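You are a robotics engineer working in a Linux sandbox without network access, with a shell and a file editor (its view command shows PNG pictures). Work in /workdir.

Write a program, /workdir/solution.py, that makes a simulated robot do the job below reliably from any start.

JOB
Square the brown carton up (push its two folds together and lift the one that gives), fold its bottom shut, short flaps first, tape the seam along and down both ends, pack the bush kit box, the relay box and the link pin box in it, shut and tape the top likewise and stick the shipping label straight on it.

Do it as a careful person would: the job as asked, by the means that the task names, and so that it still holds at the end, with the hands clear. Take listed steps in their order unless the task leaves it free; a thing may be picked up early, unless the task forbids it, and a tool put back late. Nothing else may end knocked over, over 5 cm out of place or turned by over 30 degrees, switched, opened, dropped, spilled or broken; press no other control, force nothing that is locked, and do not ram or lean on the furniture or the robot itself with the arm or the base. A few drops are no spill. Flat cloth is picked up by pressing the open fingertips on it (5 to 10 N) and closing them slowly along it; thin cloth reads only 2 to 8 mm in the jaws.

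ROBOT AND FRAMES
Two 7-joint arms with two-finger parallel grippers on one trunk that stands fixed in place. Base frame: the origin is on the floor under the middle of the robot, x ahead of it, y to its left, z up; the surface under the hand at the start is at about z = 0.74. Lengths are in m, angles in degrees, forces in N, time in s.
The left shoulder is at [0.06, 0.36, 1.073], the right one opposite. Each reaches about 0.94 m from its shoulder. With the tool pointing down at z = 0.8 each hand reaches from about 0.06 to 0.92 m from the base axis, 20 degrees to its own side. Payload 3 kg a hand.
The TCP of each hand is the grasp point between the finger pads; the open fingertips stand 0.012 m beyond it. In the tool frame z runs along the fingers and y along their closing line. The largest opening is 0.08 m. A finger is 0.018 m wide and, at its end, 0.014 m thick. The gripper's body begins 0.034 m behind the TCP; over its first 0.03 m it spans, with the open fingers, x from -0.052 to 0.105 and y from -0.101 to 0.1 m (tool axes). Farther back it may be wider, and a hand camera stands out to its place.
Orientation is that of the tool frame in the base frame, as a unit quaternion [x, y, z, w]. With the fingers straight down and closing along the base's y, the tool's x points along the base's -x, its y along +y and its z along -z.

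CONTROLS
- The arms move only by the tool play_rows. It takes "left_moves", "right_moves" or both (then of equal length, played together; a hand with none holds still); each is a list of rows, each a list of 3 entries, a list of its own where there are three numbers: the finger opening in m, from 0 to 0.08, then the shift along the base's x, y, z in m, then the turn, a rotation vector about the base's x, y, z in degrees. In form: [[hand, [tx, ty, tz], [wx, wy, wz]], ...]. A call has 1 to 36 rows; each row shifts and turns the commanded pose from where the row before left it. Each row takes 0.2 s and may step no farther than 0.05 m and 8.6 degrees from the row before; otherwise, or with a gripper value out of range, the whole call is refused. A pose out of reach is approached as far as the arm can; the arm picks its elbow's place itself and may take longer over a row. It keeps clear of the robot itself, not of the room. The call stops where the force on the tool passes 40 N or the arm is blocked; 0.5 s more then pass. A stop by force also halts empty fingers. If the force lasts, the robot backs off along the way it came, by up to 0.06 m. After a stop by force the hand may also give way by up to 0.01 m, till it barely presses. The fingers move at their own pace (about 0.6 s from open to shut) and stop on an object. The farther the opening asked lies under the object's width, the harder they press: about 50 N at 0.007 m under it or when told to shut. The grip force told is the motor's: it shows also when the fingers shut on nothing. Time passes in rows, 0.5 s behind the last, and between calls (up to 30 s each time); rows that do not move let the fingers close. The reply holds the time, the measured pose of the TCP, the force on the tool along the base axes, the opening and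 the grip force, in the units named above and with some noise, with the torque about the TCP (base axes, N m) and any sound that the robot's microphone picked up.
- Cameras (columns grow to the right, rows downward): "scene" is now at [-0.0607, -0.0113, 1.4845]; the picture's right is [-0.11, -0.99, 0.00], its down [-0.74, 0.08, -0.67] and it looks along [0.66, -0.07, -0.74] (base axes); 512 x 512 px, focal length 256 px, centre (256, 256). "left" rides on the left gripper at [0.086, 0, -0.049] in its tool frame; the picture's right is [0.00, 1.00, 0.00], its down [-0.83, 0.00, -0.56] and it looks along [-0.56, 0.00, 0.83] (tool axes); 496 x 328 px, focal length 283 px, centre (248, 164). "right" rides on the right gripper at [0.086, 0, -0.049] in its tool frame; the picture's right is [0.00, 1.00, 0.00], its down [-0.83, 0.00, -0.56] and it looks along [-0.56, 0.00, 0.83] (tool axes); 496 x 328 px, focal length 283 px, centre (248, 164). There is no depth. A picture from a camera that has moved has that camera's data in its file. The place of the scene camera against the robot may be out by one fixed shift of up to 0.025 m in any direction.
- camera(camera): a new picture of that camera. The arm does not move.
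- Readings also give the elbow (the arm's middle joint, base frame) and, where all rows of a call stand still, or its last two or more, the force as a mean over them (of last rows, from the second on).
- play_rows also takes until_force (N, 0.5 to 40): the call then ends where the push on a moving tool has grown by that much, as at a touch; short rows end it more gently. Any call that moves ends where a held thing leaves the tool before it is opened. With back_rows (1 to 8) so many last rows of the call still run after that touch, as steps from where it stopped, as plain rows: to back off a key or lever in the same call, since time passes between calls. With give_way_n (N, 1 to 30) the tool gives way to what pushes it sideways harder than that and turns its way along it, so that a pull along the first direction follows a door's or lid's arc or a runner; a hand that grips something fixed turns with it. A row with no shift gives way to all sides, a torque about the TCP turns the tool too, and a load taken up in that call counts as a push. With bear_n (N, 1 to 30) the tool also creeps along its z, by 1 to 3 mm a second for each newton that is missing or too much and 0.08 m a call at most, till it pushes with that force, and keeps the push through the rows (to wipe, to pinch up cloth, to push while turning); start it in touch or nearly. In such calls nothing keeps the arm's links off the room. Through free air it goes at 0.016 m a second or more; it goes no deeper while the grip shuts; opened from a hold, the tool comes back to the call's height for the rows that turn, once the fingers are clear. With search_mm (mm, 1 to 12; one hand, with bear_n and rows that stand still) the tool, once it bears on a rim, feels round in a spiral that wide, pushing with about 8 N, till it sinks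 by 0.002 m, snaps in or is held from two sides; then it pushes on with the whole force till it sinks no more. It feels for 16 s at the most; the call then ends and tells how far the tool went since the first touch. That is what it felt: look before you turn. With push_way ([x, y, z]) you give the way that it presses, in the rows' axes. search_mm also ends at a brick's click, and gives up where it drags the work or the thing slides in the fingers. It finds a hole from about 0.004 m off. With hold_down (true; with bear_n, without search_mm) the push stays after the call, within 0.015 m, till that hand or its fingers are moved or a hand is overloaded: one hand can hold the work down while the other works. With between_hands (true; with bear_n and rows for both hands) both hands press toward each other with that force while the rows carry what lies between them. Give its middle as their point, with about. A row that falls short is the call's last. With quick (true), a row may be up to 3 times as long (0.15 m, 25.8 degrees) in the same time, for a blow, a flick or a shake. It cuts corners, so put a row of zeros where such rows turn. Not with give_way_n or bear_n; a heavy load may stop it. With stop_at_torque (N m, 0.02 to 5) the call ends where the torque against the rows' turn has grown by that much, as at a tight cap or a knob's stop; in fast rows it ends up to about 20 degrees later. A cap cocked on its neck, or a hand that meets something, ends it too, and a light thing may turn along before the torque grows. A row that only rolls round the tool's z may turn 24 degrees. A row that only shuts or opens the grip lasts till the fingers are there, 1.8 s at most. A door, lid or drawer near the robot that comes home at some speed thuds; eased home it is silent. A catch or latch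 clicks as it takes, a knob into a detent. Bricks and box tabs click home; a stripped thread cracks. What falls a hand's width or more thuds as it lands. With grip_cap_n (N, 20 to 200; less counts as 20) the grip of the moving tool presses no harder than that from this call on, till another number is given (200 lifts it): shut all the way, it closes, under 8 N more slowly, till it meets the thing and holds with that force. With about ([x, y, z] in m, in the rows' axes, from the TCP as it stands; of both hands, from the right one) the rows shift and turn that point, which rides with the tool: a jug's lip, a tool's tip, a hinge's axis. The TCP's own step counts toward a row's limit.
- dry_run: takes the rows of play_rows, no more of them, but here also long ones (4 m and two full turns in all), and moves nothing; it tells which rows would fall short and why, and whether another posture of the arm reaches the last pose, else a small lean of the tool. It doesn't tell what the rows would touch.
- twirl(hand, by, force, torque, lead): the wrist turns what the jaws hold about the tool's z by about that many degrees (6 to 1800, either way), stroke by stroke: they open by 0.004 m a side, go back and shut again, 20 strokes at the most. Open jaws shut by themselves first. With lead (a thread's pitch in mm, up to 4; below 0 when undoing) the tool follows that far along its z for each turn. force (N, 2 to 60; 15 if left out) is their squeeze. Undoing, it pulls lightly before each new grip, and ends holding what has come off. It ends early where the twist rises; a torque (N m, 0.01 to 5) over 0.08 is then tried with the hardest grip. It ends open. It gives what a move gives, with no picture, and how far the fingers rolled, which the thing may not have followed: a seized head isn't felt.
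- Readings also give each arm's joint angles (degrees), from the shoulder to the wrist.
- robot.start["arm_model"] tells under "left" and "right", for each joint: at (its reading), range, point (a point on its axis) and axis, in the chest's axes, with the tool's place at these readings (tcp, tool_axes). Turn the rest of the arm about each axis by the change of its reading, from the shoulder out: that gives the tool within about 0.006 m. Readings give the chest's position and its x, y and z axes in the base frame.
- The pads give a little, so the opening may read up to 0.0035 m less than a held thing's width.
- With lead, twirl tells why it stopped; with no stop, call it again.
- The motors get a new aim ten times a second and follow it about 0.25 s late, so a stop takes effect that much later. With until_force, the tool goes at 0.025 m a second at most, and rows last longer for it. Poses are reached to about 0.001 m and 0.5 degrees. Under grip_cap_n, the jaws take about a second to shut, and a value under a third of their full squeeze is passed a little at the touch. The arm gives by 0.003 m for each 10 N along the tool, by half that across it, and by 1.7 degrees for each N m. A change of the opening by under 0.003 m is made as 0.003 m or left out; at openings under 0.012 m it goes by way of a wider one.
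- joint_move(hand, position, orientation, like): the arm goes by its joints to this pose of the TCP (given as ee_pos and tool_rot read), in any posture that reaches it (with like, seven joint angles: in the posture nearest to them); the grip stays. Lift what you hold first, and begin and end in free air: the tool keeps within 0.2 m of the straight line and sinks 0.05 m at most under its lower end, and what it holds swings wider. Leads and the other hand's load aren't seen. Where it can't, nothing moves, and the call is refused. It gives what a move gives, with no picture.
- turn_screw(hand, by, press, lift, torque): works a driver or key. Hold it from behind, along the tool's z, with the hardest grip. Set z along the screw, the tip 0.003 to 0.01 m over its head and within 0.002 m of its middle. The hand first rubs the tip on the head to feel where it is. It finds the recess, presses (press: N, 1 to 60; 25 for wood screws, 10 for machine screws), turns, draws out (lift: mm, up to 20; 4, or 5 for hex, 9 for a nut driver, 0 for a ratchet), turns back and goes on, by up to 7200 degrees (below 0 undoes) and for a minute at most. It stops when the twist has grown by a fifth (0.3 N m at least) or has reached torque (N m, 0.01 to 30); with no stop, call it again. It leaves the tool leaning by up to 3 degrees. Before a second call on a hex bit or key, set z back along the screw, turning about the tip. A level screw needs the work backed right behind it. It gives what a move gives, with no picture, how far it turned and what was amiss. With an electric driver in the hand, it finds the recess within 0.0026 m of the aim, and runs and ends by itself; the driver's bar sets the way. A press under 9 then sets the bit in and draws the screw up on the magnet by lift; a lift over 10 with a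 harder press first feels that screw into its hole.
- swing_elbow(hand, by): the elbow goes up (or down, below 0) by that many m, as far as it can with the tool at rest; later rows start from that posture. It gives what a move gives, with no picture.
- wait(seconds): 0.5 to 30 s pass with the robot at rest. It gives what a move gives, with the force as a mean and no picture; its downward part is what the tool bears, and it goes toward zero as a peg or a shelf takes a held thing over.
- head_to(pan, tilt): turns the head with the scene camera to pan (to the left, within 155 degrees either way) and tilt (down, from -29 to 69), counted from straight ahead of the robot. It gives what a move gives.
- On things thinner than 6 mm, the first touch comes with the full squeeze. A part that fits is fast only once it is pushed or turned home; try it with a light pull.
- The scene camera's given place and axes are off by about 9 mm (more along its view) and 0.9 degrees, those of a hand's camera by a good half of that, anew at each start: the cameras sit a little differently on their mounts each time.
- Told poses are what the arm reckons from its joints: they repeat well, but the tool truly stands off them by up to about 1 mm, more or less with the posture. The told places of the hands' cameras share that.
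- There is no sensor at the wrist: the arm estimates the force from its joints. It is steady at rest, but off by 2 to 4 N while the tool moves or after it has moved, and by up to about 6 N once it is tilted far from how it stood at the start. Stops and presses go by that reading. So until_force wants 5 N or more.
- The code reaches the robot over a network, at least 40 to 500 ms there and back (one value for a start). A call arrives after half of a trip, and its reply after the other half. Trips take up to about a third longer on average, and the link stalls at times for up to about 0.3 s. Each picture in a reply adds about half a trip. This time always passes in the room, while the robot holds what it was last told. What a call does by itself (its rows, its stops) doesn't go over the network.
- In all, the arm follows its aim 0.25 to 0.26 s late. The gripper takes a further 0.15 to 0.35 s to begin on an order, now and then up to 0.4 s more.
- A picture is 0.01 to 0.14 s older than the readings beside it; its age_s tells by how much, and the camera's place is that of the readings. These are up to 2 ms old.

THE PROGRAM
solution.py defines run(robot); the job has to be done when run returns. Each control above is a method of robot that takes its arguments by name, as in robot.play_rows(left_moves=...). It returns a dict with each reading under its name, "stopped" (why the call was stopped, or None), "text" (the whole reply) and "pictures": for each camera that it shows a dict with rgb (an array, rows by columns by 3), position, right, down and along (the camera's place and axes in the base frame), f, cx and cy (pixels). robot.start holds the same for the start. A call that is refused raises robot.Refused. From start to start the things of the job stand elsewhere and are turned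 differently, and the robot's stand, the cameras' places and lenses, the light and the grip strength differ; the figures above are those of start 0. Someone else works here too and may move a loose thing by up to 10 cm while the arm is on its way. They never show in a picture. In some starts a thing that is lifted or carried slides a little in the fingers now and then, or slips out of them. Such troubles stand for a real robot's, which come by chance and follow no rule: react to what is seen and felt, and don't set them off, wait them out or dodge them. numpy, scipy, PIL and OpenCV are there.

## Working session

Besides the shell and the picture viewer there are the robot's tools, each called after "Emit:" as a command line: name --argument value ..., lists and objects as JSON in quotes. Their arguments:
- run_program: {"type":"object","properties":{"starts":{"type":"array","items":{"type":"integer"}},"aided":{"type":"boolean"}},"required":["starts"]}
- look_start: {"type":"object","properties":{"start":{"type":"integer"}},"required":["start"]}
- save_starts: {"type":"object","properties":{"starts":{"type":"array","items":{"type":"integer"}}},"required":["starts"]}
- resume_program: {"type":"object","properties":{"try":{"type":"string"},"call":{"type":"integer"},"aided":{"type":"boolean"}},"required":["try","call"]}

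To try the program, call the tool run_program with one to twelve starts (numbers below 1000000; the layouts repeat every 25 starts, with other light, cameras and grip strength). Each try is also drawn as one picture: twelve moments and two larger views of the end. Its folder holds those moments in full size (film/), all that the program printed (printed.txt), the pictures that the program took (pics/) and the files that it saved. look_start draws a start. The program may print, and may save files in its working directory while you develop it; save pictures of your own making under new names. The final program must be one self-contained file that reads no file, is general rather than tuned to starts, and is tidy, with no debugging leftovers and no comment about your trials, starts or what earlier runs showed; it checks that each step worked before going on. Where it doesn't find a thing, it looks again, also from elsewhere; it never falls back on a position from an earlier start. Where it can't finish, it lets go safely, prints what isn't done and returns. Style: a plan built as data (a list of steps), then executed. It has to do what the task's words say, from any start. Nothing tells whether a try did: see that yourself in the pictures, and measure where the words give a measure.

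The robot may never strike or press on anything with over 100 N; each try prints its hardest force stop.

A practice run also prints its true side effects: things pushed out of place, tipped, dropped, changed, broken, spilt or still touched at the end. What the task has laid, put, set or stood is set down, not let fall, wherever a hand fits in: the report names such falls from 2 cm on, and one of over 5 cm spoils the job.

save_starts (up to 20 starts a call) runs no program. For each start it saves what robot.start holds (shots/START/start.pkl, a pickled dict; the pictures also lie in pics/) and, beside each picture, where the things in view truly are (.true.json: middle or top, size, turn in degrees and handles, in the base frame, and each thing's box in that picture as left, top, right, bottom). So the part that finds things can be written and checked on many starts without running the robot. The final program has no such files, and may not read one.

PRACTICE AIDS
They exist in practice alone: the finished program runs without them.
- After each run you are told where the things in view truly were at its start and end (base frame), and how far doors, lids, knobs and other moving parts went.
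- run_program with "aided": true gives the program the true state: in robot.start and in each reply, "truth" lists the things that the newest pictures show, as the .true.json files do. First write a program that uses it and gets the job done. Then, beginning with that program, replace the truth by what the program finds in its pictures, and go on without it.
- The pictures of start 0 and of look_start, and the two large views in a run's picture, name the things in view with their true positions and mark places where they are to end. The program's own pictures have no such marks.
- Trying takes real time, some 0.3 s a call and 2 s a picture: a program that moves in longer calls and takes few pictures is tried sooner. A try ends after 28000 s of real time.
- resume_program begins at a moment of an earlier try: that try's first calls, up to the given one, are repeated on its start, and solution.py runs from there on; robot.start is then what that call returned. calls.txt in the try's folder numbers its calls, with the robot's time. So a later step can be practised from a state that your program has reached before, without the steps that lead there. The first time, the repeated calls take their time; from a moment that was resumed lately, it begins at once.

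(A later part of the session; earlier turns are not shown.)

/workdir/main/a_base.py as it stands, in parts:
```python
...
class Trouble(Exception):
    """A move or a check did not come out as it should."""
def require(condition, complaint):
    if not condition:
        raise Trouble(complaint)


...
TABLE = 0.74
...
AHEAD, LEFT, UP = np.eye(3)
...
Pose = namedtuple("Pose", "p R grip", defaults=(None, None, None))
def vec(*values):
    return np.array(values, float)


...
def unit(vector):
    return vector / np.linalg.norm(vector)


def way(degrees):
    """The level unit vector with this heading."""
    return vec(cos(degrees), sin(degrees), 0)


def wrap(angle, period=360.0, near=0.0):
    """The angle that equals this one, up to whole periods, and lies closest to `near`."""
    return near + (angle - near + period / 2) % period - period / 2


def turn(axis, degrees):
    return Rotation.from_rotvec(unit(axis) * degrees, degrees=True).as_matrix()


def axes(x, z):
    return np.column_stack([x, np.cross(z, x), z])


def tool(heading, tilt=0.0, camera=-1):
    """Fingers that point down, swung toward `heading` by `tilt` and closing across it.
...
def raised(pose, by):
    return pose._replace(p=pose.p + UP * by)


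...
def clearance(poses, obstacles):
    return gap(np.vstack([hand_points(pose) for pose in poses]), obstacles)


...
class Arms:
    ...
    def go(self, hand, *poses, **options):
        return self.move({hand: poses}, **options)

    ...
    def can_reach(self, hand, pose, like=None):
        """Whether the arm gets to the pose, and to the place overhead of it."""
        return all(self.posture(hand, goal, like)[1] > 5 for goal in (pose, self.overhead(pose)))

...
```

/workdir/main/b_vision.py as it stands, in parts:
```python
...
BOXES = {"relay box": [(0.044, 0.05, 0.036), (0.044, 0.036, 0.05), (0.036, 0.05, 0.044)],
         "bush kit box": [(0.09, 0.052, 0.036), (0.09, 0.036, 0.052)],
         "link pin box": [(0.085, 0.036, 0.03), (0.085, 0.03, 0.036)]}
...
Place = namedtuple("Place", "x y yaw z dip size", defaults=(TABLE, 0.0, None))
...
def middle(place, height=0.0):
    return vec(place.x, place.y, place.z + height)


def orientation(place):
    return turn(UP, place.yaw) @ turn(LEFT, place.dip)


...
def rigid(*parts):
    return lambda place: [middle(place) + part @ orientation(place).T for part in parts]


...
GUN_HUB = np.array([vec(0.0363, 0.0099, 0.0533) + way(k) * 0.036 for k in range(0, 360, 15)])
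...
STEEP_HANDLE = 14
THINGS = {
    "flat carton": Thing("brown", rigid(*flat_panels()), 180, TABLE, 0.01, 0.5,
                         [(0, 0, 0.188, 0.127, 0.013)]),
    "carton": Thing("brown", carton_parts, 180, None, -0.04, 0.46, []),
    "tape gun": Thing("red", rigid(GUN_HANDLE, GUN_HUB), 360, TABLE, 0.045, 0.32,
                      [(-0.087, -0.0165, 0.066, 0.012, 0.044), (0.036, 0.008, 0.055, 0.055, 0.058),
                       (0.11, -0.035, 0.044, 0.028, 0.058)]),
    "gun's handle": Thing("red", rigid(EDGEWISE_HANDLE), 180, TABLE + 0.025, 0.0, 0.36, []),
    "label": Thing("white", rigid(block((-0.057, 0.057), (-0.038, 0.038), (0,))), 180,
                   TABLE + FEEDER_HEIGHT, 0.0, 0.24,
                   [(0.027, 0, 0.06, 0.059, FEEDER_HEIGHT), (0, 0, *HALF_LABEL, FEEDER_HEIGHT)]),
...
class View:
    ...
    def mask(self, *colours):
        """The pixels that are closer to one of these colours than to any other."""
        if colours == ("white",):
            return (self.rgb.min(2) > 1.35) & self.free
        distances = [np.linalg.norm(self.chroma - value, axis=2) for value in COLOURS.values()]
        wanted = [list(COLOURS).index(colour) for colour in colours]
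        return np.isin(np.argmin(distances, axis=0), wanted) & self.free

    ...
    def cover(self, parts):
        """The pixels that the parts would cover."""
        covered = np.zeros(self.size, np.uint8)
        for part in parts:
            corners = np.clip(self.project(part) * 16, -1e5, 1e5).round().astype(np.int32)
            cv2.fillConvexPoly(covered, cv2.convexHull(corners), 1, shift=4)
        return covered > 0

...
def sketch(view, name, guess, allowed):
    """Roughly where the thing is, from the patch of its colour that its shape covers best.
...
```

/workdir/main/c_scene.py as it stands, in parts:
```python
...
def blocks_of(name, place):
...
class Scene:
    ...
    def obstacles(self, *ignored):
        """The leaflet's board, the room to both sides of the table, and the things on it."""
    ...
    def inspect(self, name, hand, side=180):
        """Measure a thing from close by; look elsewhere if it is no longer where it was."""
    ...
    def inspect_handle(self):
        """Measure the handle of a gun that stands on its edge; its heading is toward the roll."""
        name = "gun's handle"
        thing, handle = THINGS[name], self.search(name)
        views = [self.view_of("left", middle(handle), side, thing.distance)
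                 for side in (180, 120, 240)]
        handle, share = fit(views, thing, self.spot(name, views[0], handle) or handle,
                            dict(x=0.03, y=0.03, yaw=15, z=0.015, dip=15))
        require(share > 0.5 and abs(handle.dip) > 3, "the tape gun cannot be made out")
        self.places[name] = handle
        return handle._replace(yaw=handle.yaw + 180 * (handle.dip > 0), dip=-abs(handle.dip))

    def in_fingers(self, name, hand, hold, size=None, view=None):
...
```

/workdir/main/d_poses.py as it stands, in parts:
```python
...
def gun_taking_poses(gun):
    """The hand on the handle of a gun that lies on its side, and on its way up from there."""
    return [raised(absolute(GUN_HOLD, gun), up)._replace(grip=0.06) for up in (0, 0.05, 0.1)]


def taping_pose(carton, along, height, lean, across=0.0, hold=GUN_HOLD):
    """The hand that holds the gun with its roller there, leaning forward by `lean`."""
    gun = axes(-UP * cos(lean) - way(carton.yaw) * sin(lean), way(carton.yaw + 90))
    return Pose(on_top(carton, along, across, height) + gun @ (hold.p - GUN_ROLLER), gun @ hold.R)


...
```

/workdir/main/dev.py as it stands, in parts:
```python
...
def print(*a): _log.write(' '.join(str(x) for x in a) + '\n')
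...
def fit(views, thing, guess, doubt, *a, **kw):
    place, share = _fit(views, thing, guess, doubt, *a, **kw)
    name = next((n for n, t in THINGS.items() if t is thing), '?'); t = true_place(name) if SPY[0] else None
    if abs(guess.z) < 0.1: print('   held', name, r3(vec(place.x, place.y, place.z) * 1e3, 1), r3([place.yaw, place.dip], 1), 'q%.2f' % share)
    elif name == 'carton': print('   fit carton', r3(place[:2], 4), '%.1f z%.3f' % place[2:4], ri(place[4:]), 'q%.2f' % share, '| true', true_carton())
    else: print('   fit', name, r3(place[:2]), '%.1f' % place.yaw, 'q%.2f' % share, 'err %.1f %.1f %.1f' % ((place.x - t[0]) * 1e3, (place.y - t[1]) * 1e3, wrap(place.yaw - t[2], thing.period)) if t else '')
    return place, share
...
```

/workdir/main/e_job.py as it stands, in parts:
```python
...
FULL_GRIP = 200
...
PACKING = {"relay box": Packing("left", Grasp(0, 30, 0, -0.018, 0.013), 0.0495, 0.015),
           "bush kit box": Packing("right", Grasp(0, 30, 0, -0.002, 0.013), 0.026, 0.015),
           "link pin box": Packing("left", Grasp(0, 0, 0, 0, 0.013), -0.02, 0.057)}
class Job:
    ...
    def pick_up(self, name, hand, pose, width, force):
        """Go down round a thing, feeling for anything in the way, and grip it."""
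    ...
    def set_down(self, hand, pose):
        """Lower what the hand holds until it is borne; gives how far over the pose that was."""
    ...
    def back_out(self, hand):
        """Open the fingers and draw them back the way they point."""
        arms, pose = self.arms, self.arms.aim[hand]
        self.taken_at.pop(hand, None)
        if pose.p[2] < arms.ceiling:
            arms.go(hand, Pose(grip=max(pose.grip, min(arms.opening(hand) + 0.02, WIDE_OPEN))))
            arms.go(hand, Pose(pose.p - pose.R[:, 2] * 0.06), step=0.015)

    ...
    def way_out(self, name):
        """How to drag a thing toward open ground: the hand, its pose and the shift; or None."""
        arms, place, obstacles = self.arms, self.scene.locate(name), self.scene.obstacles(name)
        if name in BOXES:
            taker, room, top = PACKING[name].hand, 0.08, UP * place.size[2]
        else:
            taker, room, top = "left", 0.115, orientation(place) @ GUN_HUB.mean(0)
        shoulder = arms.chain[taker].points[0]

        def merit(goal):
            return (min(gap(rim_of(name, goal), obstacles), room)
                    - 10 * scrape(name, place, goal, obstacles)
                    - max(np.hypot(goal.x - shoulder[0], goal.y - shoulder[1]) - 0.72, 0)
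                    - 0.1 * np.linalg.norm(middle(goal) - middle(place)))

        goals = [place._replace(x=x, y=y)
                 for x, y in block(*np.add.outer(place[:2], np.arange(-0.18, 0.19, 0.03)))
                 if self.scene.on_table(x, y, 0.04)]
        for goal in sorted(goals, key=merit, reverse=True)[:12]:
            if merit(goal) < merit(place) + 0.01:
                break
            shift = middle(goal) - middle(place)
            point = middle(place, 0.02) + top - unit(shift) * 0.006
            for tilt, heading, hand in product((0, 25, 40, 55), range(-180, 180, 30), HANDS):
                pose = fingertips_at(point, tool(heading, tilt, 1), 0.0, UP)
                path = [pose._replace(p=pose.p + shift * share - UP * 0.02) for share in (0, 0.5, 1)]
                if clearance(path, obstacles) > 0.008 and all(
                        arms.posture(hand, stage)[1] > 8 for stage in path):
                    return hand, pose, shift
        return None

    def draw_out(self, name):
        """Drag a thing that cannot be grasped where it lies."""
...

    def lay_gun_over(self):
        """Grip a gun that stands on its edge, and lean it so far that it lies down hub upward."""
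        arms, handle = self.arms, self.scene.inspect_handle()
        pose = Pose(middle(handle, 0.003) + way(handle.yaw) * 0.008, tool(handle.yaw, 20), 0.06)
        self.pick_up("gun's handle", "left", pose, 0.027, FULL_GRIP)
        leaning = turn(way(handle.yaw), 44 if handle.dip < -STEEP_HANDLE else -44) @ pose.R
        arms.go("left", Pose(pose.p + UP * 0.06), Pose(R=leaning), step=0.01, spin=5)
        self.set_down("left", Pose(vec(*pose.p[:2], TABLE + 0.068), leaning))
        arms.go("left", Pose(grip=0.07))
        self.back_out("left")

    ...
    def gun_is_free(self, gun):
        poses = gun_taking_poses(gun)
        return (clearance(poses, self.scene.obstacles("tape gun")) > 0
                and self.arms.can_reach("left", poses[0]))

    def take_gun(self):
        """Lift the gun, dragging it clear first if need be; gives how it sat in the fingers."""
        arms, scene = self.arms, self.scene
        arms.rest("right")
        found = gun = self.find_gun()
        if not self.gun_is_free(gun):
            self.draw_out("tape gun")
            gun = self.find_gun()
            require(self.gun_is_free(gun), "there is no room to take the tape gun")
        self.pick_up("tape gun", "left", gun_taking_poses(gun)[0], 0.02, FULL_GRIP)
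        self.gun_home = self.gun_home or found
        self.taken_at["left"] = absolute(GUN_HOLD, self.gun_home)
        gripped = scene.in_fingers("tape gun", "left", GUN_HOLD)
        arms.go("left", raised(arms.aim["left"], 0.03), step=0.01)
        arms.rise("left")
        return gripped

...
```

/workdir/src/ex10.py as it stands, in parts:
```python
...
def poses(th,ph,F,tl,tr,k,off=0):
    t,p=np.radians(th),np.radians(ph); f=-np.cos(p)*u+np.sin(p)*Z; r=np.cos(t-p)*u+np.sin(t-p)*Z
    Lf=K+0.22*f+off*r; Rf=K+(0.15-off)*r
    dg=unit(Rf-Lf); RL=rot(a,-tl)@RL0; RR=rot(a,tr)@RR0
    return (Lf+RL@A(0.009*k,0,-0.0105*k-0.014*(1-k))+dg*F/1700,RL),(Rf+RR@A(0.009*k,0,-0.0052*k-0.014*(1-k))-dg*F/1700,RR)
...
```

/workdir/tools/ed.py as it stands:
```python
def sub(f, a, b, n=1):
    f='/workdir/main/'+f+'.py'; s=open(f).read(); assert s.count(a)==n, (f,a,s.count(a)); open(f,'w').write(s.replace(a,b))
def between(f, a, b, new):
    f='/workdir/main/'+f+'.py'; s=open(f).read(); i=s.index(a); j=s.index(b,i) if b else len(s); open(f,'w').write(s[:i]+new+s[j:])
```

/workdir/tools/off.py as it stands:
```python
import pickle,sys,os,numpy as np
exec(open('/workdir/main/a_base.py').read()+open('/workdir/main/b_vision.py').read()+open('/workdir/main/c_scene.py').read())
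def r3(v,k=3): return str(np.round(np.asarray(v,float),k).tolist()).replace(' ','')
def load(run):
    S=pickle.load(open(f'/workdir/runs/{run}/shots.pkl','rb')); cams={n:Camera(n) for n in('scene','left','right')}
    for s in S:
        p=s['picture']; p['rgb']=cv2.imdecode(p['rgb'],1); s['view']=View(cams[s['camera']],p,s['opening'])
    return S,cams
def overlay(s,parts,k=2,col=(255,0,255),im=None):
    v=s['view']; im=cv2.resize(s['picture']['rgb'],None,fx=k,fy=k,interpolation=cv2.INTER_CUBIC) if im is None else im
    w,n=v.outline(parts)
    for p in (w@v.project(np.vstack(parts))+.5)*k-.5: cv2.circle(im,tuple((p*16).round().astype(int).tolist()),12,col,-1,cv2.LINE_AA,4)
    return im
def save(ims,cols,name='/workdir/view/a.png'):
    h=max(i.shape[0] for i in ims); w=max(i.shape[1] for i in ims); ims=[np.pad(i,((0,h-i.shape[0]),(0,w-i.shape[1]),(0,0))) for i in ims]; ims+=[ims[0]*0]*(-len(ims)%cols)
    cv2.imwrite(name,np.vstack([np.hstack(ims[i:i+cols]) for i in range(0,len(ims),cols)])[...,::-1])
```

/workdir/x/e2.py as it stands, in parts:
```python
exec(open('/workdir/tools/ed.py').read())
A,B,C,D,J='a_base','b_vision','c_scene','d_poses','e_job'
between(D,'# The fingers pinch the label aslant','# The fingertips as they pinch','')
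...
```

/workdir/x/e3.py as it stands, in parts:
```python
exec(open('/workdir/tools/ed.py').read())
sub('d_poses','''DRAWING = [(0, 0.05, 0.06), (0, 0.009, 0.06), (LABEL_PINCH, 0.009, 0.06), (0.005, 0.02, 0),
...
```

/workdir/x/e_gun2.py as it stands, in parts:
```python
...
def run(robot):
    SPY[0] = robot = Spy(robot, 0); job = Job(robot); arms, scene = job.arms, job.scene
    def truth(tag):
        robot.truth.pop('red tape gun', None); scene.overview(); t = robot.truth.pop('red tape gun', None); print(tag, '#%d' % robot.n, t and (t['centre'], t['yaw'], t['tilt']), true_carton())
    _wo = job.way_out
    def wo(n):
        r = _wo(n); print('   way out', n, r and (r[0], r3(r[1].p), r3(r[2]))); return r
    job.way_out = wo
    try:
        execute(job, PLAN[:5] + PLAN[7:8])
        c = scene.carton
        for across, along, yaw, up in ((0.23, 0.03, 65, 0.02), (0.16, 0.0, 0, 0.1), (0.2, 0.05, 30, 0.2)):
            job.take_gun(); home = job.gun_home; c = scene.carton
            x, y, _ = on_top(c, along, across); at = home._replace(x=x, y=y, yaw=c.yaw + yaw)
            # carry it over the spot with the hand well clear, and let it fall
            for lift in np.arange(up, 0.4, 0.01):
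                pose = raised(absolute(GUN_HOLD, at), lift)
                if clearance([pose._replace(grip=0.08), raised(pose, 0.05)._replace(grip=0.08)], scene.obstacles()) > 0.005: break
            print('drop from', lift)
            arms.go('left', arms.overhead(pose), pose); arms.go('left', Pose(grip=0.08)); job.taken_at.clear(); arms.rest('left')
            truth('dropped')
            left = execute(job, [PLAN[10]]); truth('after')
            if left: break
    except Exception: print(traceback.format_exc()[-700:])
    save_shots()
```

```bash
cd /workdir && tail -12 runs/106_start14/log.txt | cut -c1-200; python - <<'E'
import pickle,cv2,numpy as np
S=pickle.load(open('runs/106_start8/shots.pkl','rb'))
ims=[]
for s in S:
    if 170<=s['n']<=232:
        im=cv2.imdecode(s['picture']['rgb'],1)[:,:,::-1].copy()
        g=s['truth'].get('red tape gun')
        print(s['n'],s['camera'],g and (g['centre'],g['yaw'],g['tilt']))
        if s['camera']!='right':
            im=cv2.resize(im[100:440] if s['camera']=='scene' else im,(496,328)); cv2.putText(im,str(s['n']),(5,25),0,0.8,(255,0,0),2); ims.append(im)
ims=ims[1:7]+ims[-3:]
cv2.imwrite('view/a.png',np.vstack([np.hstack(ims[i:i+3]) for i in (0,3,6)]))
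E
```

```text
   held tape gun [0.0,-0.3,-1.4] [0.1,-0.0] q1.00
   #157 STOP stopped in row 4 (left hand): the held thing left the tool; the commanded pose is now the  [1,0,0] [1,0,2]
traced_move
    if not SPY[0] or not SPY[0].trace or 'go' in vars(self) or STEP[0].startswith('tape') or 'until_force' in kw or 'bear_n' in kw: return _move(self, paths, *a, **kw)
                                                                                                                                           ~~~~~^^^^^^^^^^^^^^^^^^^^^^^
  File "solution.py", line 267, in move
    require(touched and "until_force" in options, stopped)
    ~~~~~~~^^^^^^^^^^^^^^^^^^^^^^^^^^^^^^^^^^^^^^^^^^^^^^^
  File "solution.py", line 22, in require
    raise Trouble(complaint)
<run_path>.Trouble: stopped in row 4 (left hand): the held thing left the tool; the commanded pose is now the measured one

172 scene None
173 scene None
175 left ([0.601, 0.073, 0.781], 28.0, 86)
179 left ([0.601, 0.073, 0.781], 28.0, 86)
182 scene None
184 left ([0.601, 0.073, 0.781], 28.0, 86)
188 left ([0.601, 0.073, 0.781], 28.0, 86)
191 scene None
193 left ([0.601, 0.073, 0.781], 28.0, 86)
197 left ([0.601, 0.073, 0.781], 28.0, 86)
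200 scene None
202 left ([0.601, 0.073, 0.781], 28.0, 86)
206 left ([0.601, 0.073, 0.781], 28.0, 86)
209 scene None
211 left ([0.601, 0.073, 0.781], 28.0, 86)
215 left ([0.601, 0.073, 0.781], 28.0, 86)
218 scene None
221 left ([0.601, 0.073, 0.781], 28.0, 86)
225 left ([0.601, 0.073, 0.781], 28.0, 86)
229 left ([0.601, 0.073, 0.781], 28.0, 86)
```

View /workdir/view/a.png

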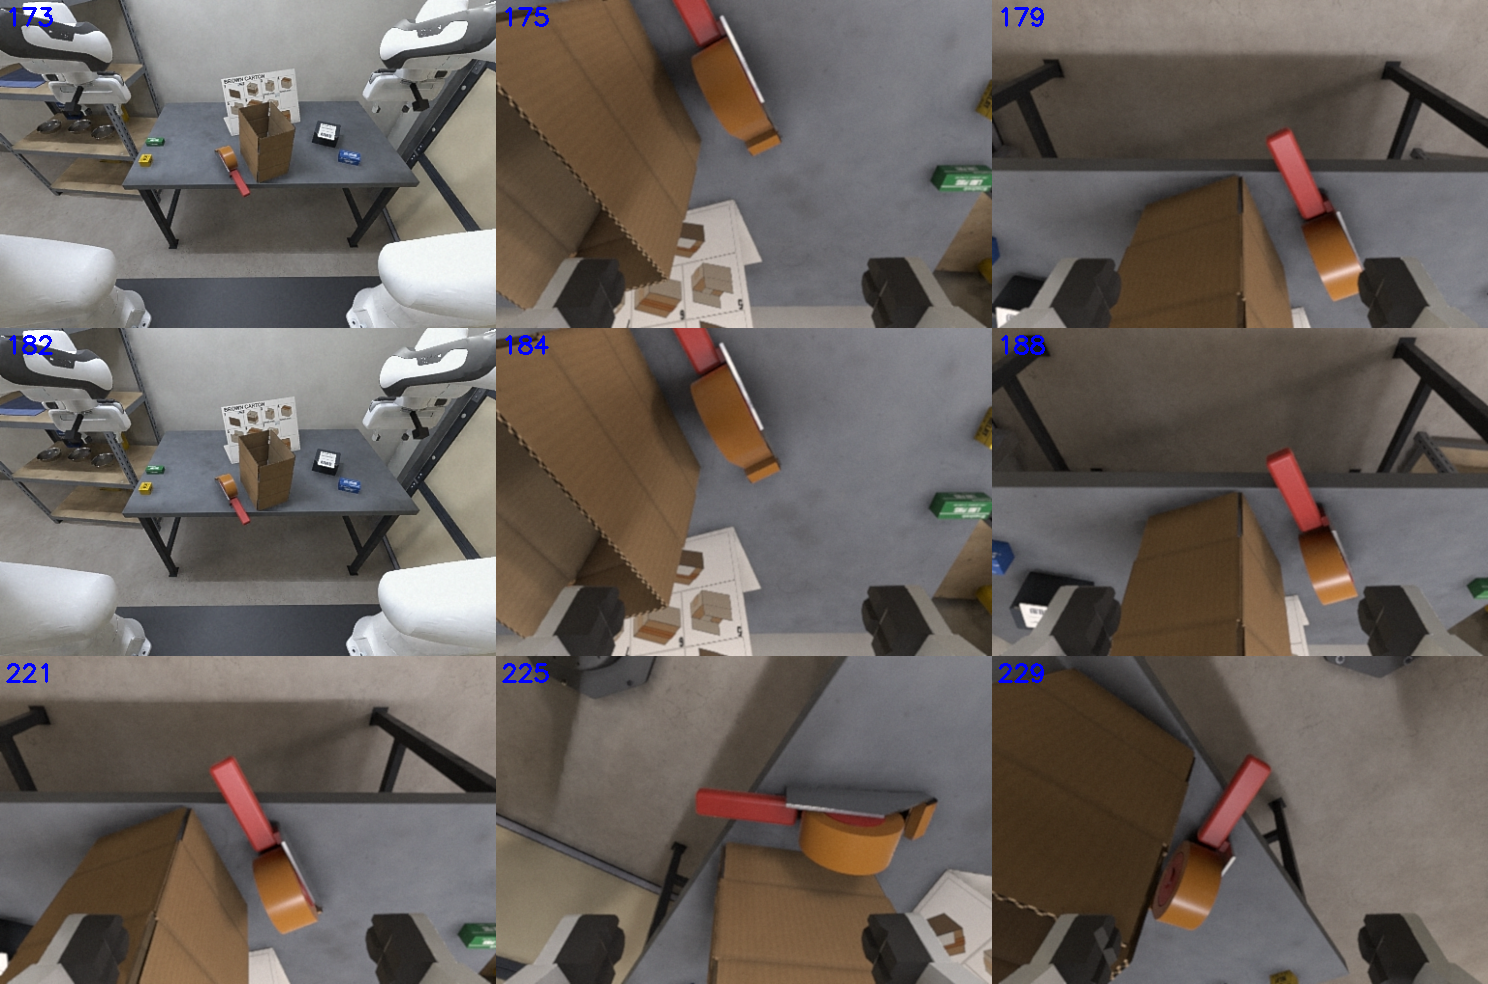

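```bash
cd /workdir && python - <<'E'
exec(open('tools/ed.py').read())
sub('e_job','''        if name in BOXES:
            taker, room, top = PACKING[name].hand, 0.08, UP * place.size[2]
        else:
            taker, room, top = "left", 0.115, orientation(place) @ GUN_HUB.mean(0)
        shoulder = arms.chain[taker].points[0]
''','''        taker, room = (PACKING[name].hand, 0.08) if name in BOXES else ("left", 0.135)
        shoulder = arms.chain[taker].points[0]
        highest = max(blocks_of(name, place), key=lambda item: item.top)
''')
sub('e_job','''            point = middle(place, 0.02) + top - unit(shift) * 0.006
''','''            point = vec(highest.x, highest.y, highest.top + 0.02) - unit(shift) * 0.006
''')
between('e_job','''    def lay_gun_over(self):''','''    def take_gun(self):''','''    def can_take(self, name, poses):
        """Whether the left hand reaches the first pose, and has room in all of them."""
        return (clearance(poses, self.scene.obstacles(name)) > 0
                and self.arms.can_reach("left", poses[0]))

    def lay_gun_over(self, handle):
        """Grip a gun that stands on its edge, and lean it so far that it lies down hub upward."""
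        arms = self.arms
        gripping, lifted, leaning, lowered = gun_laying_poses(handle)
        self.pick_up("gun's handle", "left", gripping, 0.027, FULL_GRIP)
        arms.go("left", lifted._replace(grip=None), leaning._replace(grip=None), step=0.01, spin=5)
        self.set_down("left", lowered)
        arms.go("left", Pose(grip=0.07))
        self.back_out("left")

    def find_gun(self):
        """Measure the gun as it lies on its side, where it may first have to be laid."""
        for _ in range(3):
            self.scene.places.pop("gun's handle", None)
            with suppress(Trouble):
                return self.scene.inspect("tape gun", "left")
            handle = self.scene.inspect_handle()
            if self.can_take("gun's handle", gun_laying_poses(handle)):
                self.lay_gun_over(handle)
            else:
                self.draw_out("gun's handle")
        raise Trouble("the tape gun does not lie on its side")

''')
sub('e_job','''        if not self.gun_is_free(gun):
            self.draw_out("tape gun")
            gun = self.find_gun()
            require(self.gun_is_free(gun), "there is no room to take the tape gun")
''','''        if not self.can_take("tape gun", gun_taking_poses(gun)):
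            self.draw_out("tape gun")
            gun = self.find_gun()
            require(self.can_take("tape gun", gun_taking_poses(gun)), "the tape gun is hemmed in")
''')
sub('d_poses','''def taping_pose(carton''','''def gun_laying_poses(handle):
    """The hand as it grips a gun that stands on its edge, lifts it, leans it and lowers it."""
    grip = Pose(middle(handle, 0.003) + way(handle.yaw) * 0.008, tool(handle.yaw, 20), 0.06)
    lean = turn(way(handle.yaw), 44 if handle.dip < -STEEP_HANDLE else -44)
    leaning = raised(grip._replace(R=lean @ grip.R), 0.06)
    return [grip, raised(grip, 0.06), leaning, raised(leaning, TABLE + 0.068 - leaning.p[2])]


def taping_pose(carton''')
sub('b_vision','''TABLE + 0.025, 0.0, 0.36, []),''','''TABLE + 0.025, 0.0, 0.36,
                          [(0, 0, 0.064, 0.013, 0.05), (0.12, 0, 0.055, 0.026, 0.116),
                           (0.2, 0, 0.04, 0.026, 0.05)]),''')
sub('c_scene','''        self.places[name] = handle
        return handle._replace(yaw=handle.yaw + 180 * (handle.dip > 0), dip=-abs(handle.dip))
''','''        self.places[name] = handle._replace(yaw=handle.yaw + 180 * (handle.dip > 0),
                                            dip=-abs(handle.dip))
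        return self.places[name]
''')
E
sed -i 's/job.take_gun(); home/execute(job, [Step("take", Job.take_gun)]); home/' x/e_gun2.py; tools/B extra=x/e_gun2.py; grep -h "handle \[" runs/10[2-4]*/log.txt | head
```

```text
   fit gun's handle [0.559,0.345] 0.4 q0.70 
   handle [0.559,0.345,0.378,0.766,-24.36]
   fit gun's handle [0.557,0.302] -8.3 q0.70 
   handle [0.557,0.302,-8.317,0.767,-24.628]
   fit gun's handle [0.682,0.262] 15.7 q0.74 
   handle [0.682,0.262,15.714,0.76,-6.344]
   fit gun's handle [0.674,0.293] 37.3 q0.85 
   handle [0.674,0.293,37.277,0.759,-5.272]
   fit gun's handle [0.653,0.317] 59.7 q0.66 
   handle [0.653,0.317,59.698,0.76,-7.158]
```

Emit:
run_program --starts '[8,3]' --aided true

```text
start 8: the program ran to its end; ended at 530 s after 352 calls; force stops 1, the hardest at 40 N; side effects: none; picture: runs/107_start8/film.png
truly, at the start (base frame, m): brown carton middle [0.709, -0.05, 0.742], turned -91.0 degrees; bush kit box middle [0.67, -0.483, 0.758], turned 71.0 degrees; brown carton inside top [0.664, -0.05, 0.818], turned -91.0 degrees; relay box middle [0.59, 0.121, 0.758], turned -84.0 degrees; link pin box middle [0.777, 0.156, 0.755], turned -8.0 degrees; shipping label middle [0.802, -0.402, 0.815], turned -112.0 degrees; brown carton right bottom flap middle [0.621, -0.234, 0.744], turned to -0.0 degrees (shut 90.0, open 0.0); brown carton back bottom flap middle [0.617, -0.199, 0.751], turned to 0.0 degrees (shut 90.0, open 0.0); brown carton back wall middle [0.706, -0.2, 0.751], turned to 178.0 degrees (shut 90.0, open 0.0); red tape gun middle [0.709, 0.283, 0.769], turned 10.0 degrees; brown carton left bottom flap middle [0.624, -0.014, 0.748], turned to 0.0 degrees (shut 90.0, open 0.0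); brown carton left wall middle [0.709, -0.015, 0.748], turned to 2.0 degrees (shut 90.0, open 0.0); label feeder middle [0.826, -0.411, 0.777], turned -112.0 degrees; brown carton back top flap middle [0.795, -0.202, 0.751], turned to 0.0 degrees (shut 90.0, open 0.0); brown carton front bottom flap middle [0.62, -0.049, 0.742], turned to 0.0 degrees (shut 90.0, open 0.0); brown carton left top flap middle [0.794, -0.017, 0.748], turned to 0.0 degrees (shut 90.0, open 0.0)
truly, at the end (base frame, m): brown carton middle [0.64, -0.002, 0.866], turned -160.0 degrees; bush kit box middle [0.67, -0.483, 0.758], turned 71.0 degrees; brown carton inside top [0.666, -0.074, 0.911], turned -160.0 degrees; relay box middle [0.661, 0.481, 0.758], turned 0.0 degrees; link pin box middle [0.803, 0.482, 0.755], turned -90.0 degrees; shipping label middle [0.802, -0.402, 0.815], turned -112.0 degrees; brown carton right bottom flap middle [0.562, -0.112, 0.951], turned to 0.0 degrees (shut 90.0, open 0.0); brown carton back bottom flap middle [0.694, -0.146, 0.955], turned to -0.5 degrees (shut 90.0, open 0.0); brown carton right wall middle [0.562, -0.112, 0.866], turned to 90.7 degrees (shut 90.0, open 0.0); brown carton back wall middle [0.694, -0.146, 0.866], turned to 89.3 degrees (shut 90.0, open 0.0)
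truly, parts that move: brown carton right bottom flap turns from 90 (shut) to 0 (open) degrees: -0 at the start, -0 to -0 on the way, 0 at the end; brown carton back bottom flap turns from 90 (shut) to 0 (open) degrees: 0 at the start, -0.5 to 0 on the way, -0.5 at the end; brown carton back wall turns from 90 (shut) to 0 (open) degrees: 178 at the start, 45 to 178 on the way, 89.3 at the end; brown carton left bottom flap turns from 90 (shut) to 0 (open) degrees: 0 at the start, 0 to 0 on the way, 0 at the end; brown carton left wall turns from 90 (shut) to 0 (open) degrees: 2 at the start, 2 to 135 on the way, 90.7 at the end; brown carton back top flap turns from 90 (shut) to 0 (open) degrees: 0 at the start, -0.4 to 0.7 on the way, 0.7 at the end; brown carton front bottom flap turns from 90 (shut) to 0 (open) degrees: 0 at the start, 0 to 0 on the way, -0 at the end; brown carton left top flap turns from 90 (shut) to 0 (open) degrees: 0 at the start, 0 to 0 on the way, 0 at the end

start 3: the program ran to its end; ended at 1753 s after 873 calls; force stops 0; side effects: none; picture: runs/107_start3/film.png
truly, at the start (base frame, m): brown carton middle [0.759, -0.018, 0.742], turned -93.0 degrees; bush kit box middle [0.616, -0.405, 0.758], turned -141.0 degrees; brown carton inside top [0.715, -0.015, 0.818], turned -93.0 degrees; relay box middle [0.592, 0.153, 0.758], turned -124.0 degrees; link pin box middle [0.803, 0.136, 0.755], turned -1.0 degrees; shipping label middle [0.761, -0.36, 0.815], turned -107.0 degrees; brown carton left bottom flap middle [0.676, 0.022, 0.748], turned to 0.0 degrees (shut 90.0, open 0.0); brown carton right bottom flap middle [0.665, -0.198, 0.744], turned to -0.0 degrees (shut 90.0, open 0.0); red tape gun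 middle [0.777, 0.301, 0.769], turned 13.0 degrees; brown carton back bottom flap middle [0.663, -0.163, 0.751], turned to 0.0 degrees (shut 90.0, open 0.0); brown carton front bottom flap middle [0.671, -0.013, 0.742], turned to 0.0 degrees (shut 90.0, open 0.0); brown carton left wall middle [0.761, 0.017, 0.748], turned to 2.0 degrees (shut 90.0, open 0.0); label feeder middle [0.786, -0.367, 0.777], turned -107.0 degrees; brown carton back wall middle [0.751, -0.168, 0.751], turned to 178.0 degrees (shut 90.0, open 0.0)
truly, at the end (base frame, m): brown carton middle [0.708, -0.049, 0.866], turned -159.0 degrees; bush kit box middle [0.661, -0.523, 0.758], turned -90.0 degrees; brown carton inside top [0.735, -0.121, 0.911], turned -159.0 degrees; relay box middle [0.661, 0.495, 0.758], turned -180.0 degrees; link pin box middle [0.623, 0.375, 0.755], turned -90.0 degrees; shipping label middle [0.761, -0.36, 0.815], turned -107.0 degrees; brown carton right bottom flap middle [0.632, -0.16, 0.951], turned to 0.0 degrees (shut 90.0, open 0.0); brown carton back bottom flap middle [0.766, -0.191, 0.955], turned to 0.0 degrees (shut 90.0, open 0.0); brown carton right wall middle [0.632, -0.16, 0.866], turned to 91.3 degrees (shut 90.0, open 0.0); brown carton back wall middle [0.766, -0.191, 0.866], turned to 88.7 degrees (shut 90.0, open 0.0); label feeder middle [0.786, -0.367, 0.777], turned -107.0 degrees
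truly, parts that move: brown carton left bottom flap turns from 90 (shut) to 0 (open) degrees: 0 at the start, 0 to 0 on the way, 0 at the end; brown carton right bottom flap turns from 90 (shut) to 0 (open) degrees: -0 at the start, -0 to -0 on the way, 0 at the end; brown carton back bottom flap turns from 90 (shut) to 0 (open) degrees: 0 at the start, 0 to 0 on the way, 0 at the end; brown carton front bottom flap turns from 90 (shut) to 0 (open) degrees: 0 at the start, 0 to 0.7 on the way, 0.6 at the end; brown carton left wall turns from 90 (shut) to 0 (open) degrees: 2 at the start, 2 to 135 on the way, 91.3 at the end; brown carton back wall turns from 90 (shut) to 0 (open) degrees: 178 at the start, 45 to 178 on the way, 88.7 at the end; brown carton left top flap turns from 90 (shut) to 0 (open) degrees: 0 at the start, 0 to 0 on the way, 0 at the end; brown carton front top flap turns from 90 (shut) to 0 (open) degrees: 0 at the start, 0 to 1 on the way, 0.1 at the end
```

```bash
cd /workdir && for r in runs/107_*; do echo == $r; sed -n '/drop from/,$p' $r/log.txt | grep -v "fit carton" | cut -c1-170; done
```

```text
== runs/107_start3
drop from 0.18999999999999997
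dropped #139 ([0.628, 0.202, 0.769], 91.0, 0) [0.69,-0.042,0.911] -142 b:0,0,0,0 t:1,0,0,0 w94
   fit tape gun [0.629,0.203] 90.8 q0.95 err 1.1 1.2 -0.2
   fit tape gun [0.629,0.203] 90.8 q0.97 err 1.1 1.1 -0.2
   way out tape gun ('left', '[0.616,0.235,0.83]', '[0.15,0.12,0.0]')
   fit tape gun [0.779,0.321] 90.6 q0.97 err 1.3 0.7 -0.4
   held tape gun [0.0,-1.6,-1.0] [-0.5,-0.3] q1.00
   down -0 mm [0,0,-2]
   fit tape gun [0.78,0.302] 11.7 q0.96 err 0.7 0.4 -0.3
after #172 None [0.69,-0.042,0.911] -142 b:0,0,0,0 t:0,0,0,0 w91
   fit tape gun [0.78,0.302] 11.7 q0.96 err 0.6 0.5 -0.3
   held tape gun [0.0,-0.8,-2.0] [-0.7,0.1] q1.00
drop from 0.19999999999999996
   #183 heard thud
dropped #186 None [0.729,-0.099,0.911] -158 b:0,0,0,0 t:0,0,0,0 w91
   fit gun's handle [0.557,0.031] 14.6 q0.62 
   way out gun's handle None
Could not put the tape gun back: the gun's handle cannot be got at
   fit gun's handle [0.557,0.031] 14.6 q0.56 
   down -6 mm [-1,-2,-5]
   fit gun's handle [0.556,-0.012] 19.6 q0.64 
   way out gun's handle ('left', '[0.668,0.028,0.89]', '[0.03,0.15,0.0]')
   fit gun's handle [0.556,-0.011] 19.8 q0.66 
   way out gun's handle ('left', '[0.668,0.028,0.89]', '[0.03,0.15,0.0]')
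Could not put the tape gun back: the tape gun does not lie on its side
   fit gun's handle [0.556,-0.012] 19.8 q0.63 
   way out gun's handle ('left', '[0.668,0.023,0.888]', '[0.03,0.15,0.0]')
   fit gun's handle [0.557,-0.012] 19.8 q0.62 
   way out gun's handle ('left', '[0.668,0.023,0.888]', '[0.03,0.15,0.0]')
   fit gun's handle [0.557,-0.012] 19.7 q0.66 
   way out gun's handle ('left', '[0.668,0.023,0.888]', '[0.03,0.15,0.0]')
Could not put the tape gun back: the tape gun does not lie on its side
   fit gun's handle [0.557,-0.012] 19.6 q0.66 
   way out gun's handle ('left', '[0.669,0.023,0.888]', '[0.03,0.15,0.0]')
   fit gun's handle [0.557,-0.011] 19.7 q0.68 
   way out gun's handle ('left', '[0.668,0.023,0.888]', '[0.03,0.15,0.0]')
   fit gun's handle [0.556,-0.012] 19.8 q0.66 
   way out gun's handle ('left', '[0.668,0.023,0.888]', '[0.03,0.15,0.0]')
Could not put the tape gun back: the tape gun does not lie on its side
after #873 None [0.735,-0.121,0.911] -159 b:0,0,0,0 t:0,1,0,0 w91
== runs/107_start8
drop from 0.18999999999999997
   #134 heard thud
dropped #137 ([0.589, 0.161, 0.767], 135.0, 176) [0.661,-0.061,0.911] -156 b:0,0,0,0 t:0,0,0,0 w92
   fit gun's handle [0.643,0.081] -44.1 q0.28 
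Could not put the tape gun back: the tape gun cannot be made out
   fit gun's handle [0.662,0.058] -39.1 q0.36 
Could not put the tape gun back: the tape gun cannot be made out
   fit tape gun [0.72,0.123] -28.3 q0.44 err 143.1 -13.0 -174.3
   fit gun's handle [0.661,0.058] -35.3 q0.32 
Could not put the tape gun back: the tape gun cannot be made out
   fit gun's handle [0.676,0.049] -22.1 q0.37 
Could not put the tape gun back: the tape gun cannot be made out
after #352 None [0.666,-0.074,0.911] -160 b:0,0,0,0 t:0,0,0,0 w90
```

```bash
cd /workdir && python - <<'E'
import pickle,cv2,numpy as np
ims=[]
for run,lo,hi in (('107_start3',186,420),('107_start8',137,190)):
    S=pickle.load(open(f'runs/{run}/shots.pkl','rb')); last=None; sel=[]
    for s in S:
        if lo<=s['n']<=hi:
            g=s['truth'].get('red tape gun'); g=g and (g['centre'],g['yaw'],g['tilt'])
            if g and g!=last: print(run,s['n'],s['camera'],g); last=g
            if s['camera']=='left': sel.append(s)
    print([s['n'] for s in sel])
    for s in ([sel[i] for i in (0,1,11,-8,-7,-6)] if run.endswith('3') else [sel[0],sel[1],sel[-1]]):
        im=cv2.imdecode(s['picture']['rgb'],1)[:,:,::-1].copy(); cv2.putText(im,str(s['n']),(5,25),0,0.8,(255,0,0),2); ims.append(im)
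cv2.imwrite('view/a.png',np.vstack([np.hstack(ims[i:i+3]) for i in (0,3,6)]))
E
for r in 081_start4 094_start47; do grep -A7 "take_gun" runs/$r/log.txt | grep -v "fit carton" | cut -c1-150 | head -12; done
```

```text
107_start3 189 left ([0.646, 0.037, 0.767], 16.0, 175)
107_start3 326 left ([0.644, 0.002, 0.767], 21.0, 175)
[189, 193, 198, 202, 207, 211, 216, 220, 225, 229, 235, 239, 243, 249, 257, 261, 266, 270, 275, 279, 284, 288, 293, 297, 303, 307, 311, 326, 330, 335, 339, 344, 348, 353, 357, 362, 366, 372, 376, 380, 392, 396, 401, 405, 410, 414, 419]
107_start8 137 scene ([0.589, 0.161, 0.767], 135.0, 176)
107_start8 138 scene ([0.587, 0.16, 0.767], 135.0, 174)
107_start8 140 left ([0.588, 0.16, 0.767], 136.0, 176)
107_start8 151 right ([0.587, 0.158, 0.767], 136.0, 176)
107_start8 153 scene ([0.587, 0.158, 0.767], 137.0, 176)
107_start8 156 left ([0.585, 0.156, 0.767], 137.0, 174)
107_start8 160 left ([0.586, 0.156, 0.767], 137.0, 176)
107_start8 170 left ([0.585, 0.153, 0.767], 138.0, 176)
107_start8 173 right ([0.583, 0.152, 0.767], 139.0, 175)
107_start8 178 left ([0.582, 0.15, 0.768], 139.0, 174)
107_start8 180 left ([0.584, 0.151, 0.767], 139.0, 176)
[140, 142, 144, 156, 160, 164, 170, 178, 180, 182]
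   TROUBLE #233 stopped in row 5 (left hand): the held thing left the tool; the commanded pose is now the measured one @ tape:1518,take_gun:1498
end #233 t466 real 42
   TROUBLE #401 stopped in row 4 (left hand): the held thing left the tool; the commanded pose is now the measured one @ tape:1728,take_gun:1704
Could not tape the top: stopped in row 4 (left hand): the held thing left the tool; the commanded pose is now the measured one
[22] tape the top #412 t834 real 775
   TROUBLE #492 the tape gun cannot be made out @ tape:1728,take_gun:1697
Could not tape the top: the tape gun cannot be made out
[22] tape the top #501 t948 real 851
   TROUBLE #571 the tape gun cannot be made out @ tape:1728,take_gun:1697
Could not tape the top: the tape gun cannot be made out
[22] tape the top #580 t1053 real 918
   TROUBLE #660 the tape gun cannot be made out @ tape:1728,take_gun:1697
Could not tape the top: the tape gun cannot be made out
[22] tape the top #669 t1166 real 991
```

View /workdir/view/a.png

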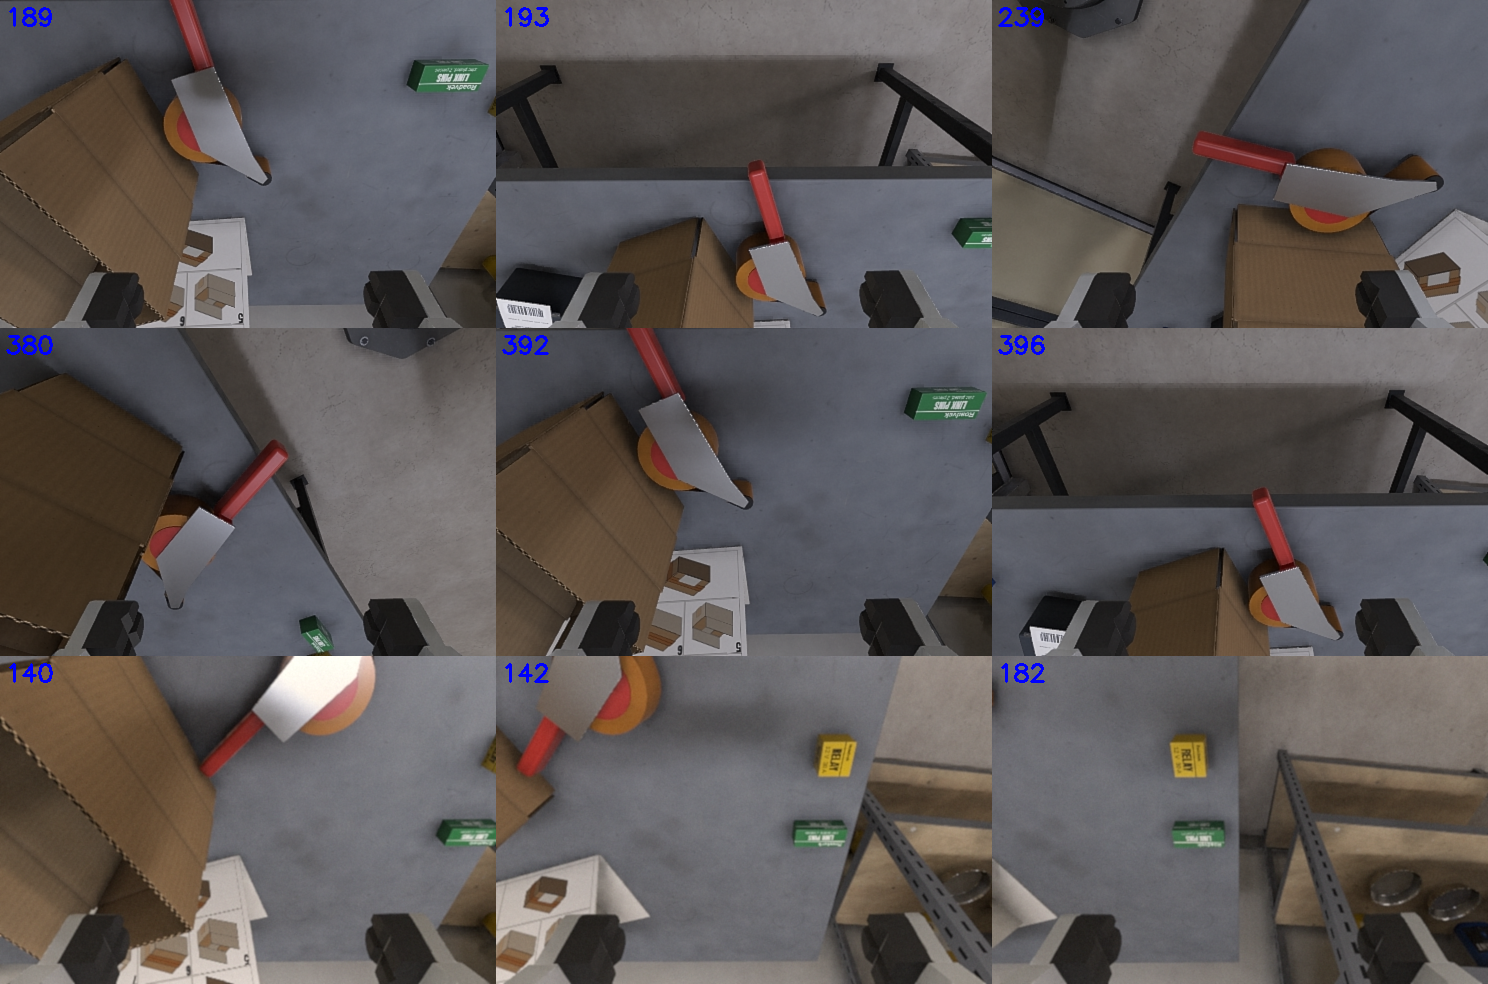

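```bash
cd /workdir && cat > x/att.py <<'E'
exec(open('tools/off.py').read())
import glob
GUN_ROLL = np.array([vec(0.123, 0.0264, z) + way(k) * 0.054 for k in range(0, 360, 20) for z in (-0.023, 0.025)])
def roll_of(handle, roll): return rigid(GUN_ROLL @ turn(AHEAD, roll).T)(handle)
ims=[]
for run in [d.split('/')[1] for d in sorted(glob.glob('runs/10[0-7]*'))]:
    if "gun's handle" not in open(f'runs/{run}/log.txt').read(): continue
    S,cams=load(run)
    st=sorted(glob.glob(f'runs/{run}/state1.pkl'))
    L=[s for s in S if s['camera']=='left']; seen=set()
    for i in range(len(L)-2):
        tr=[s['truth'].get('red tape gun') for s in L[i:i+3]]
        if not all(tr) or min(t['tilt'] for t in tr)<60: continue
        t=tr[0]; key=(round(t['centre'][0],2),round(t['centre'][1],2),round(t['tilt']/10))
        hd=[np.degrees(np.arctan2(*s['view'].axes[1::-1,2])) for s in L[i:i+3]]
        if key in seen or abs(wrap(hd[1]-hd[2]))<50 or L[i+2]['n']-L[i]['n']>10: continue
        views=[s['view'] for s in L[i:i+3]]; th=THINGS["gun's handle"]
        g=sketch(views[0],"gun's handle",Place(0,0,0,th.foot),lambda x,y:True)
        if not g: continue
        seen.add(key)
        h,q=fit(views,th,g,dict(x=0.03,y=0.03,yaw=15,z=0.015,dip=15))
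        H=[(hh,r) for hh in (h,h._replace(yaw=h.yaw+180,dip=-h.dip)) for r in (90,-90,180,0)]
        cov=np.array([np.concatenate([(v.cover(roll_of(*hy))&v.free).ravel() for v in views]) for hy in H]); m=np.concatenate([v.mask('orange','red').ravel() for v in views])
        sc=(cov&m).sum(1)-(cov&~m).sum(1)*0.3
        b=int(np.argmax(sc)); print(run,L[i]['n'],'true',t['yaw'],t['tilt'],'| fit',r3(h[:5]),'q%.2f'%q,'->',round(wrap(H[b][0].yaw)),H[b][1],np.round(sc/sc.max(),2).tolist())
        ims.append(cv2.resize(overlay(L[i+1],roll_of(*H[b])),(496,328)))
save(ims[-6:],3)
E
python x/att.py
```

```text
102_start17 184 true 0.0 90 | fit [0.558,0.348,0.562,0.776,-23.63] q0.68 -> 1 -90 [0.86, 1.0, 0.61, 0.68, -0.71, -0.5, -0.91, -0.86]
102_start17 292 true -9.0 90 | fit [0.555,0.304,171.253,0.776,24.178] q0.70 -> -9 -90 [-0.8, -0.56, -0.98, -0.95, 0.81, 1.0, 0.54, 0.67]
102_start17 427 true 16.0 90 | fit [0.681,0.263,19.112,0.767,-11.223] q0.58 -> 19 90 [1.0, 0.48, 0.87, 0.18, -0.43, -0.31, -0.49, -0.48]
102_start17 598 true 38.0 90 | fit [0.673,0.294,38.979,0.767,-7.304] q0.91 -> 39 90 [1.0, 0.24, 0.8, 0.09, -0.65, -0.45, -0.68, -0.6]
102_start17 655 true 60.0 90 | fit [0.652,0.318,60.15,0.767,-7.695] q0.67 -> 60 90 [1.0, 0.42, 0.85, 0.2, -0.52, -0.37, -0.66, -0.59]
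102_start17 749 true 80.0 90 | fit [0.622,0.337,81.974,0.766,-9.624] q0.84 -> 82 90 [1.0, 0.28, 0.94, 0.13, -0.38, -0.21, -0.42, -0.31]
102_start22 185 true 35.0 90 | fit [0.72,0.355,28.001,0.784,17.369] q0.34 -> 28 180 [0.74, 0.58, 1.0, 0.14, -0.78, -1.12, -1.59, -0.78]
103_start10 154 true 14.0 88 | fit [0.59,0.242,12.555,0.771,-2.55] q0.67 -> 13 90 [1.0, 0.66, 0.74, 0.33, -0.73, -0.61, -1.05, -1.02]
103_start10 266 true 19.0 90 | fit [0.57,0.286,18.323,0.775,-22.632] q0.67 -> 18 -90 [0.75, 1.0, 0.57, 0.82, -0.38, -0.25, -0.44, -0.39]
103_start10 388 true 5.0 89 | fit [0.593,0.267,2.88,0.769,-0.723] q0.62 -> 3 90 [1.0, 0.69, 0.66, 0.42, -0.75, -0.65, -1.15, -1.07]
103_start17 244 true 15.0 90 | fit [0.685,0.264,17.793,0.767,-10.436] q0.58 -> 18 90 [1.0, 0.49, 0.84, 0.19, -0.44, -0.32, -0.51, -0.49]
106_start8 215 true 28.0 86 | fit [0.523,0.034,28.772,0.752,-10.53] q0.56 -> 29 90 [1.0, 0.51, 0.8, 0.27, -0.67, -0.49, -0.86, -0.76]
107_start3 229 true 16.0 175 | fit [0.56,0.03,15.548,0.764,-4.586] q0.58 -> 16 180 [-0.54, -0.15, 1.0, -1.17, -2.4, -1.94, -3.21, -3.04]
107_start3 366 true 21.0 175 | fit [0.56,-0.012,20.615,0.763,-4.774] q0.61 -> 21 180 [-0.38, -0.12, 1.0, -1.02, -2.27, -1.81, -2.95, -2.78]
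107_start8 195 true 141.0 176 | fit [0.658,0.058,140.009,0.761,-5.261] q0.44 -> 140 180 [-32.76, -29.08, 1.0, -50.23, -18.88, -12.44, -21.94, -25.86]
107_start8 254 true 148.0 176 | fit [0.659,0.058,144.331,0.762,-19.016] q0.35 -> 144 180 [8.5, 9.06, 1.0, 16.22, 5.29, 1.48, 4.45, 5.5]
107_start8 328 true 157.0 175 | fit [0.663,0.055,151.462,0.766,-22.753] q0.37 -> 151 180 [-7.3, -4.44, 1.0, -14.96, -5.06, -1.36, -3.63, -5.22]
```

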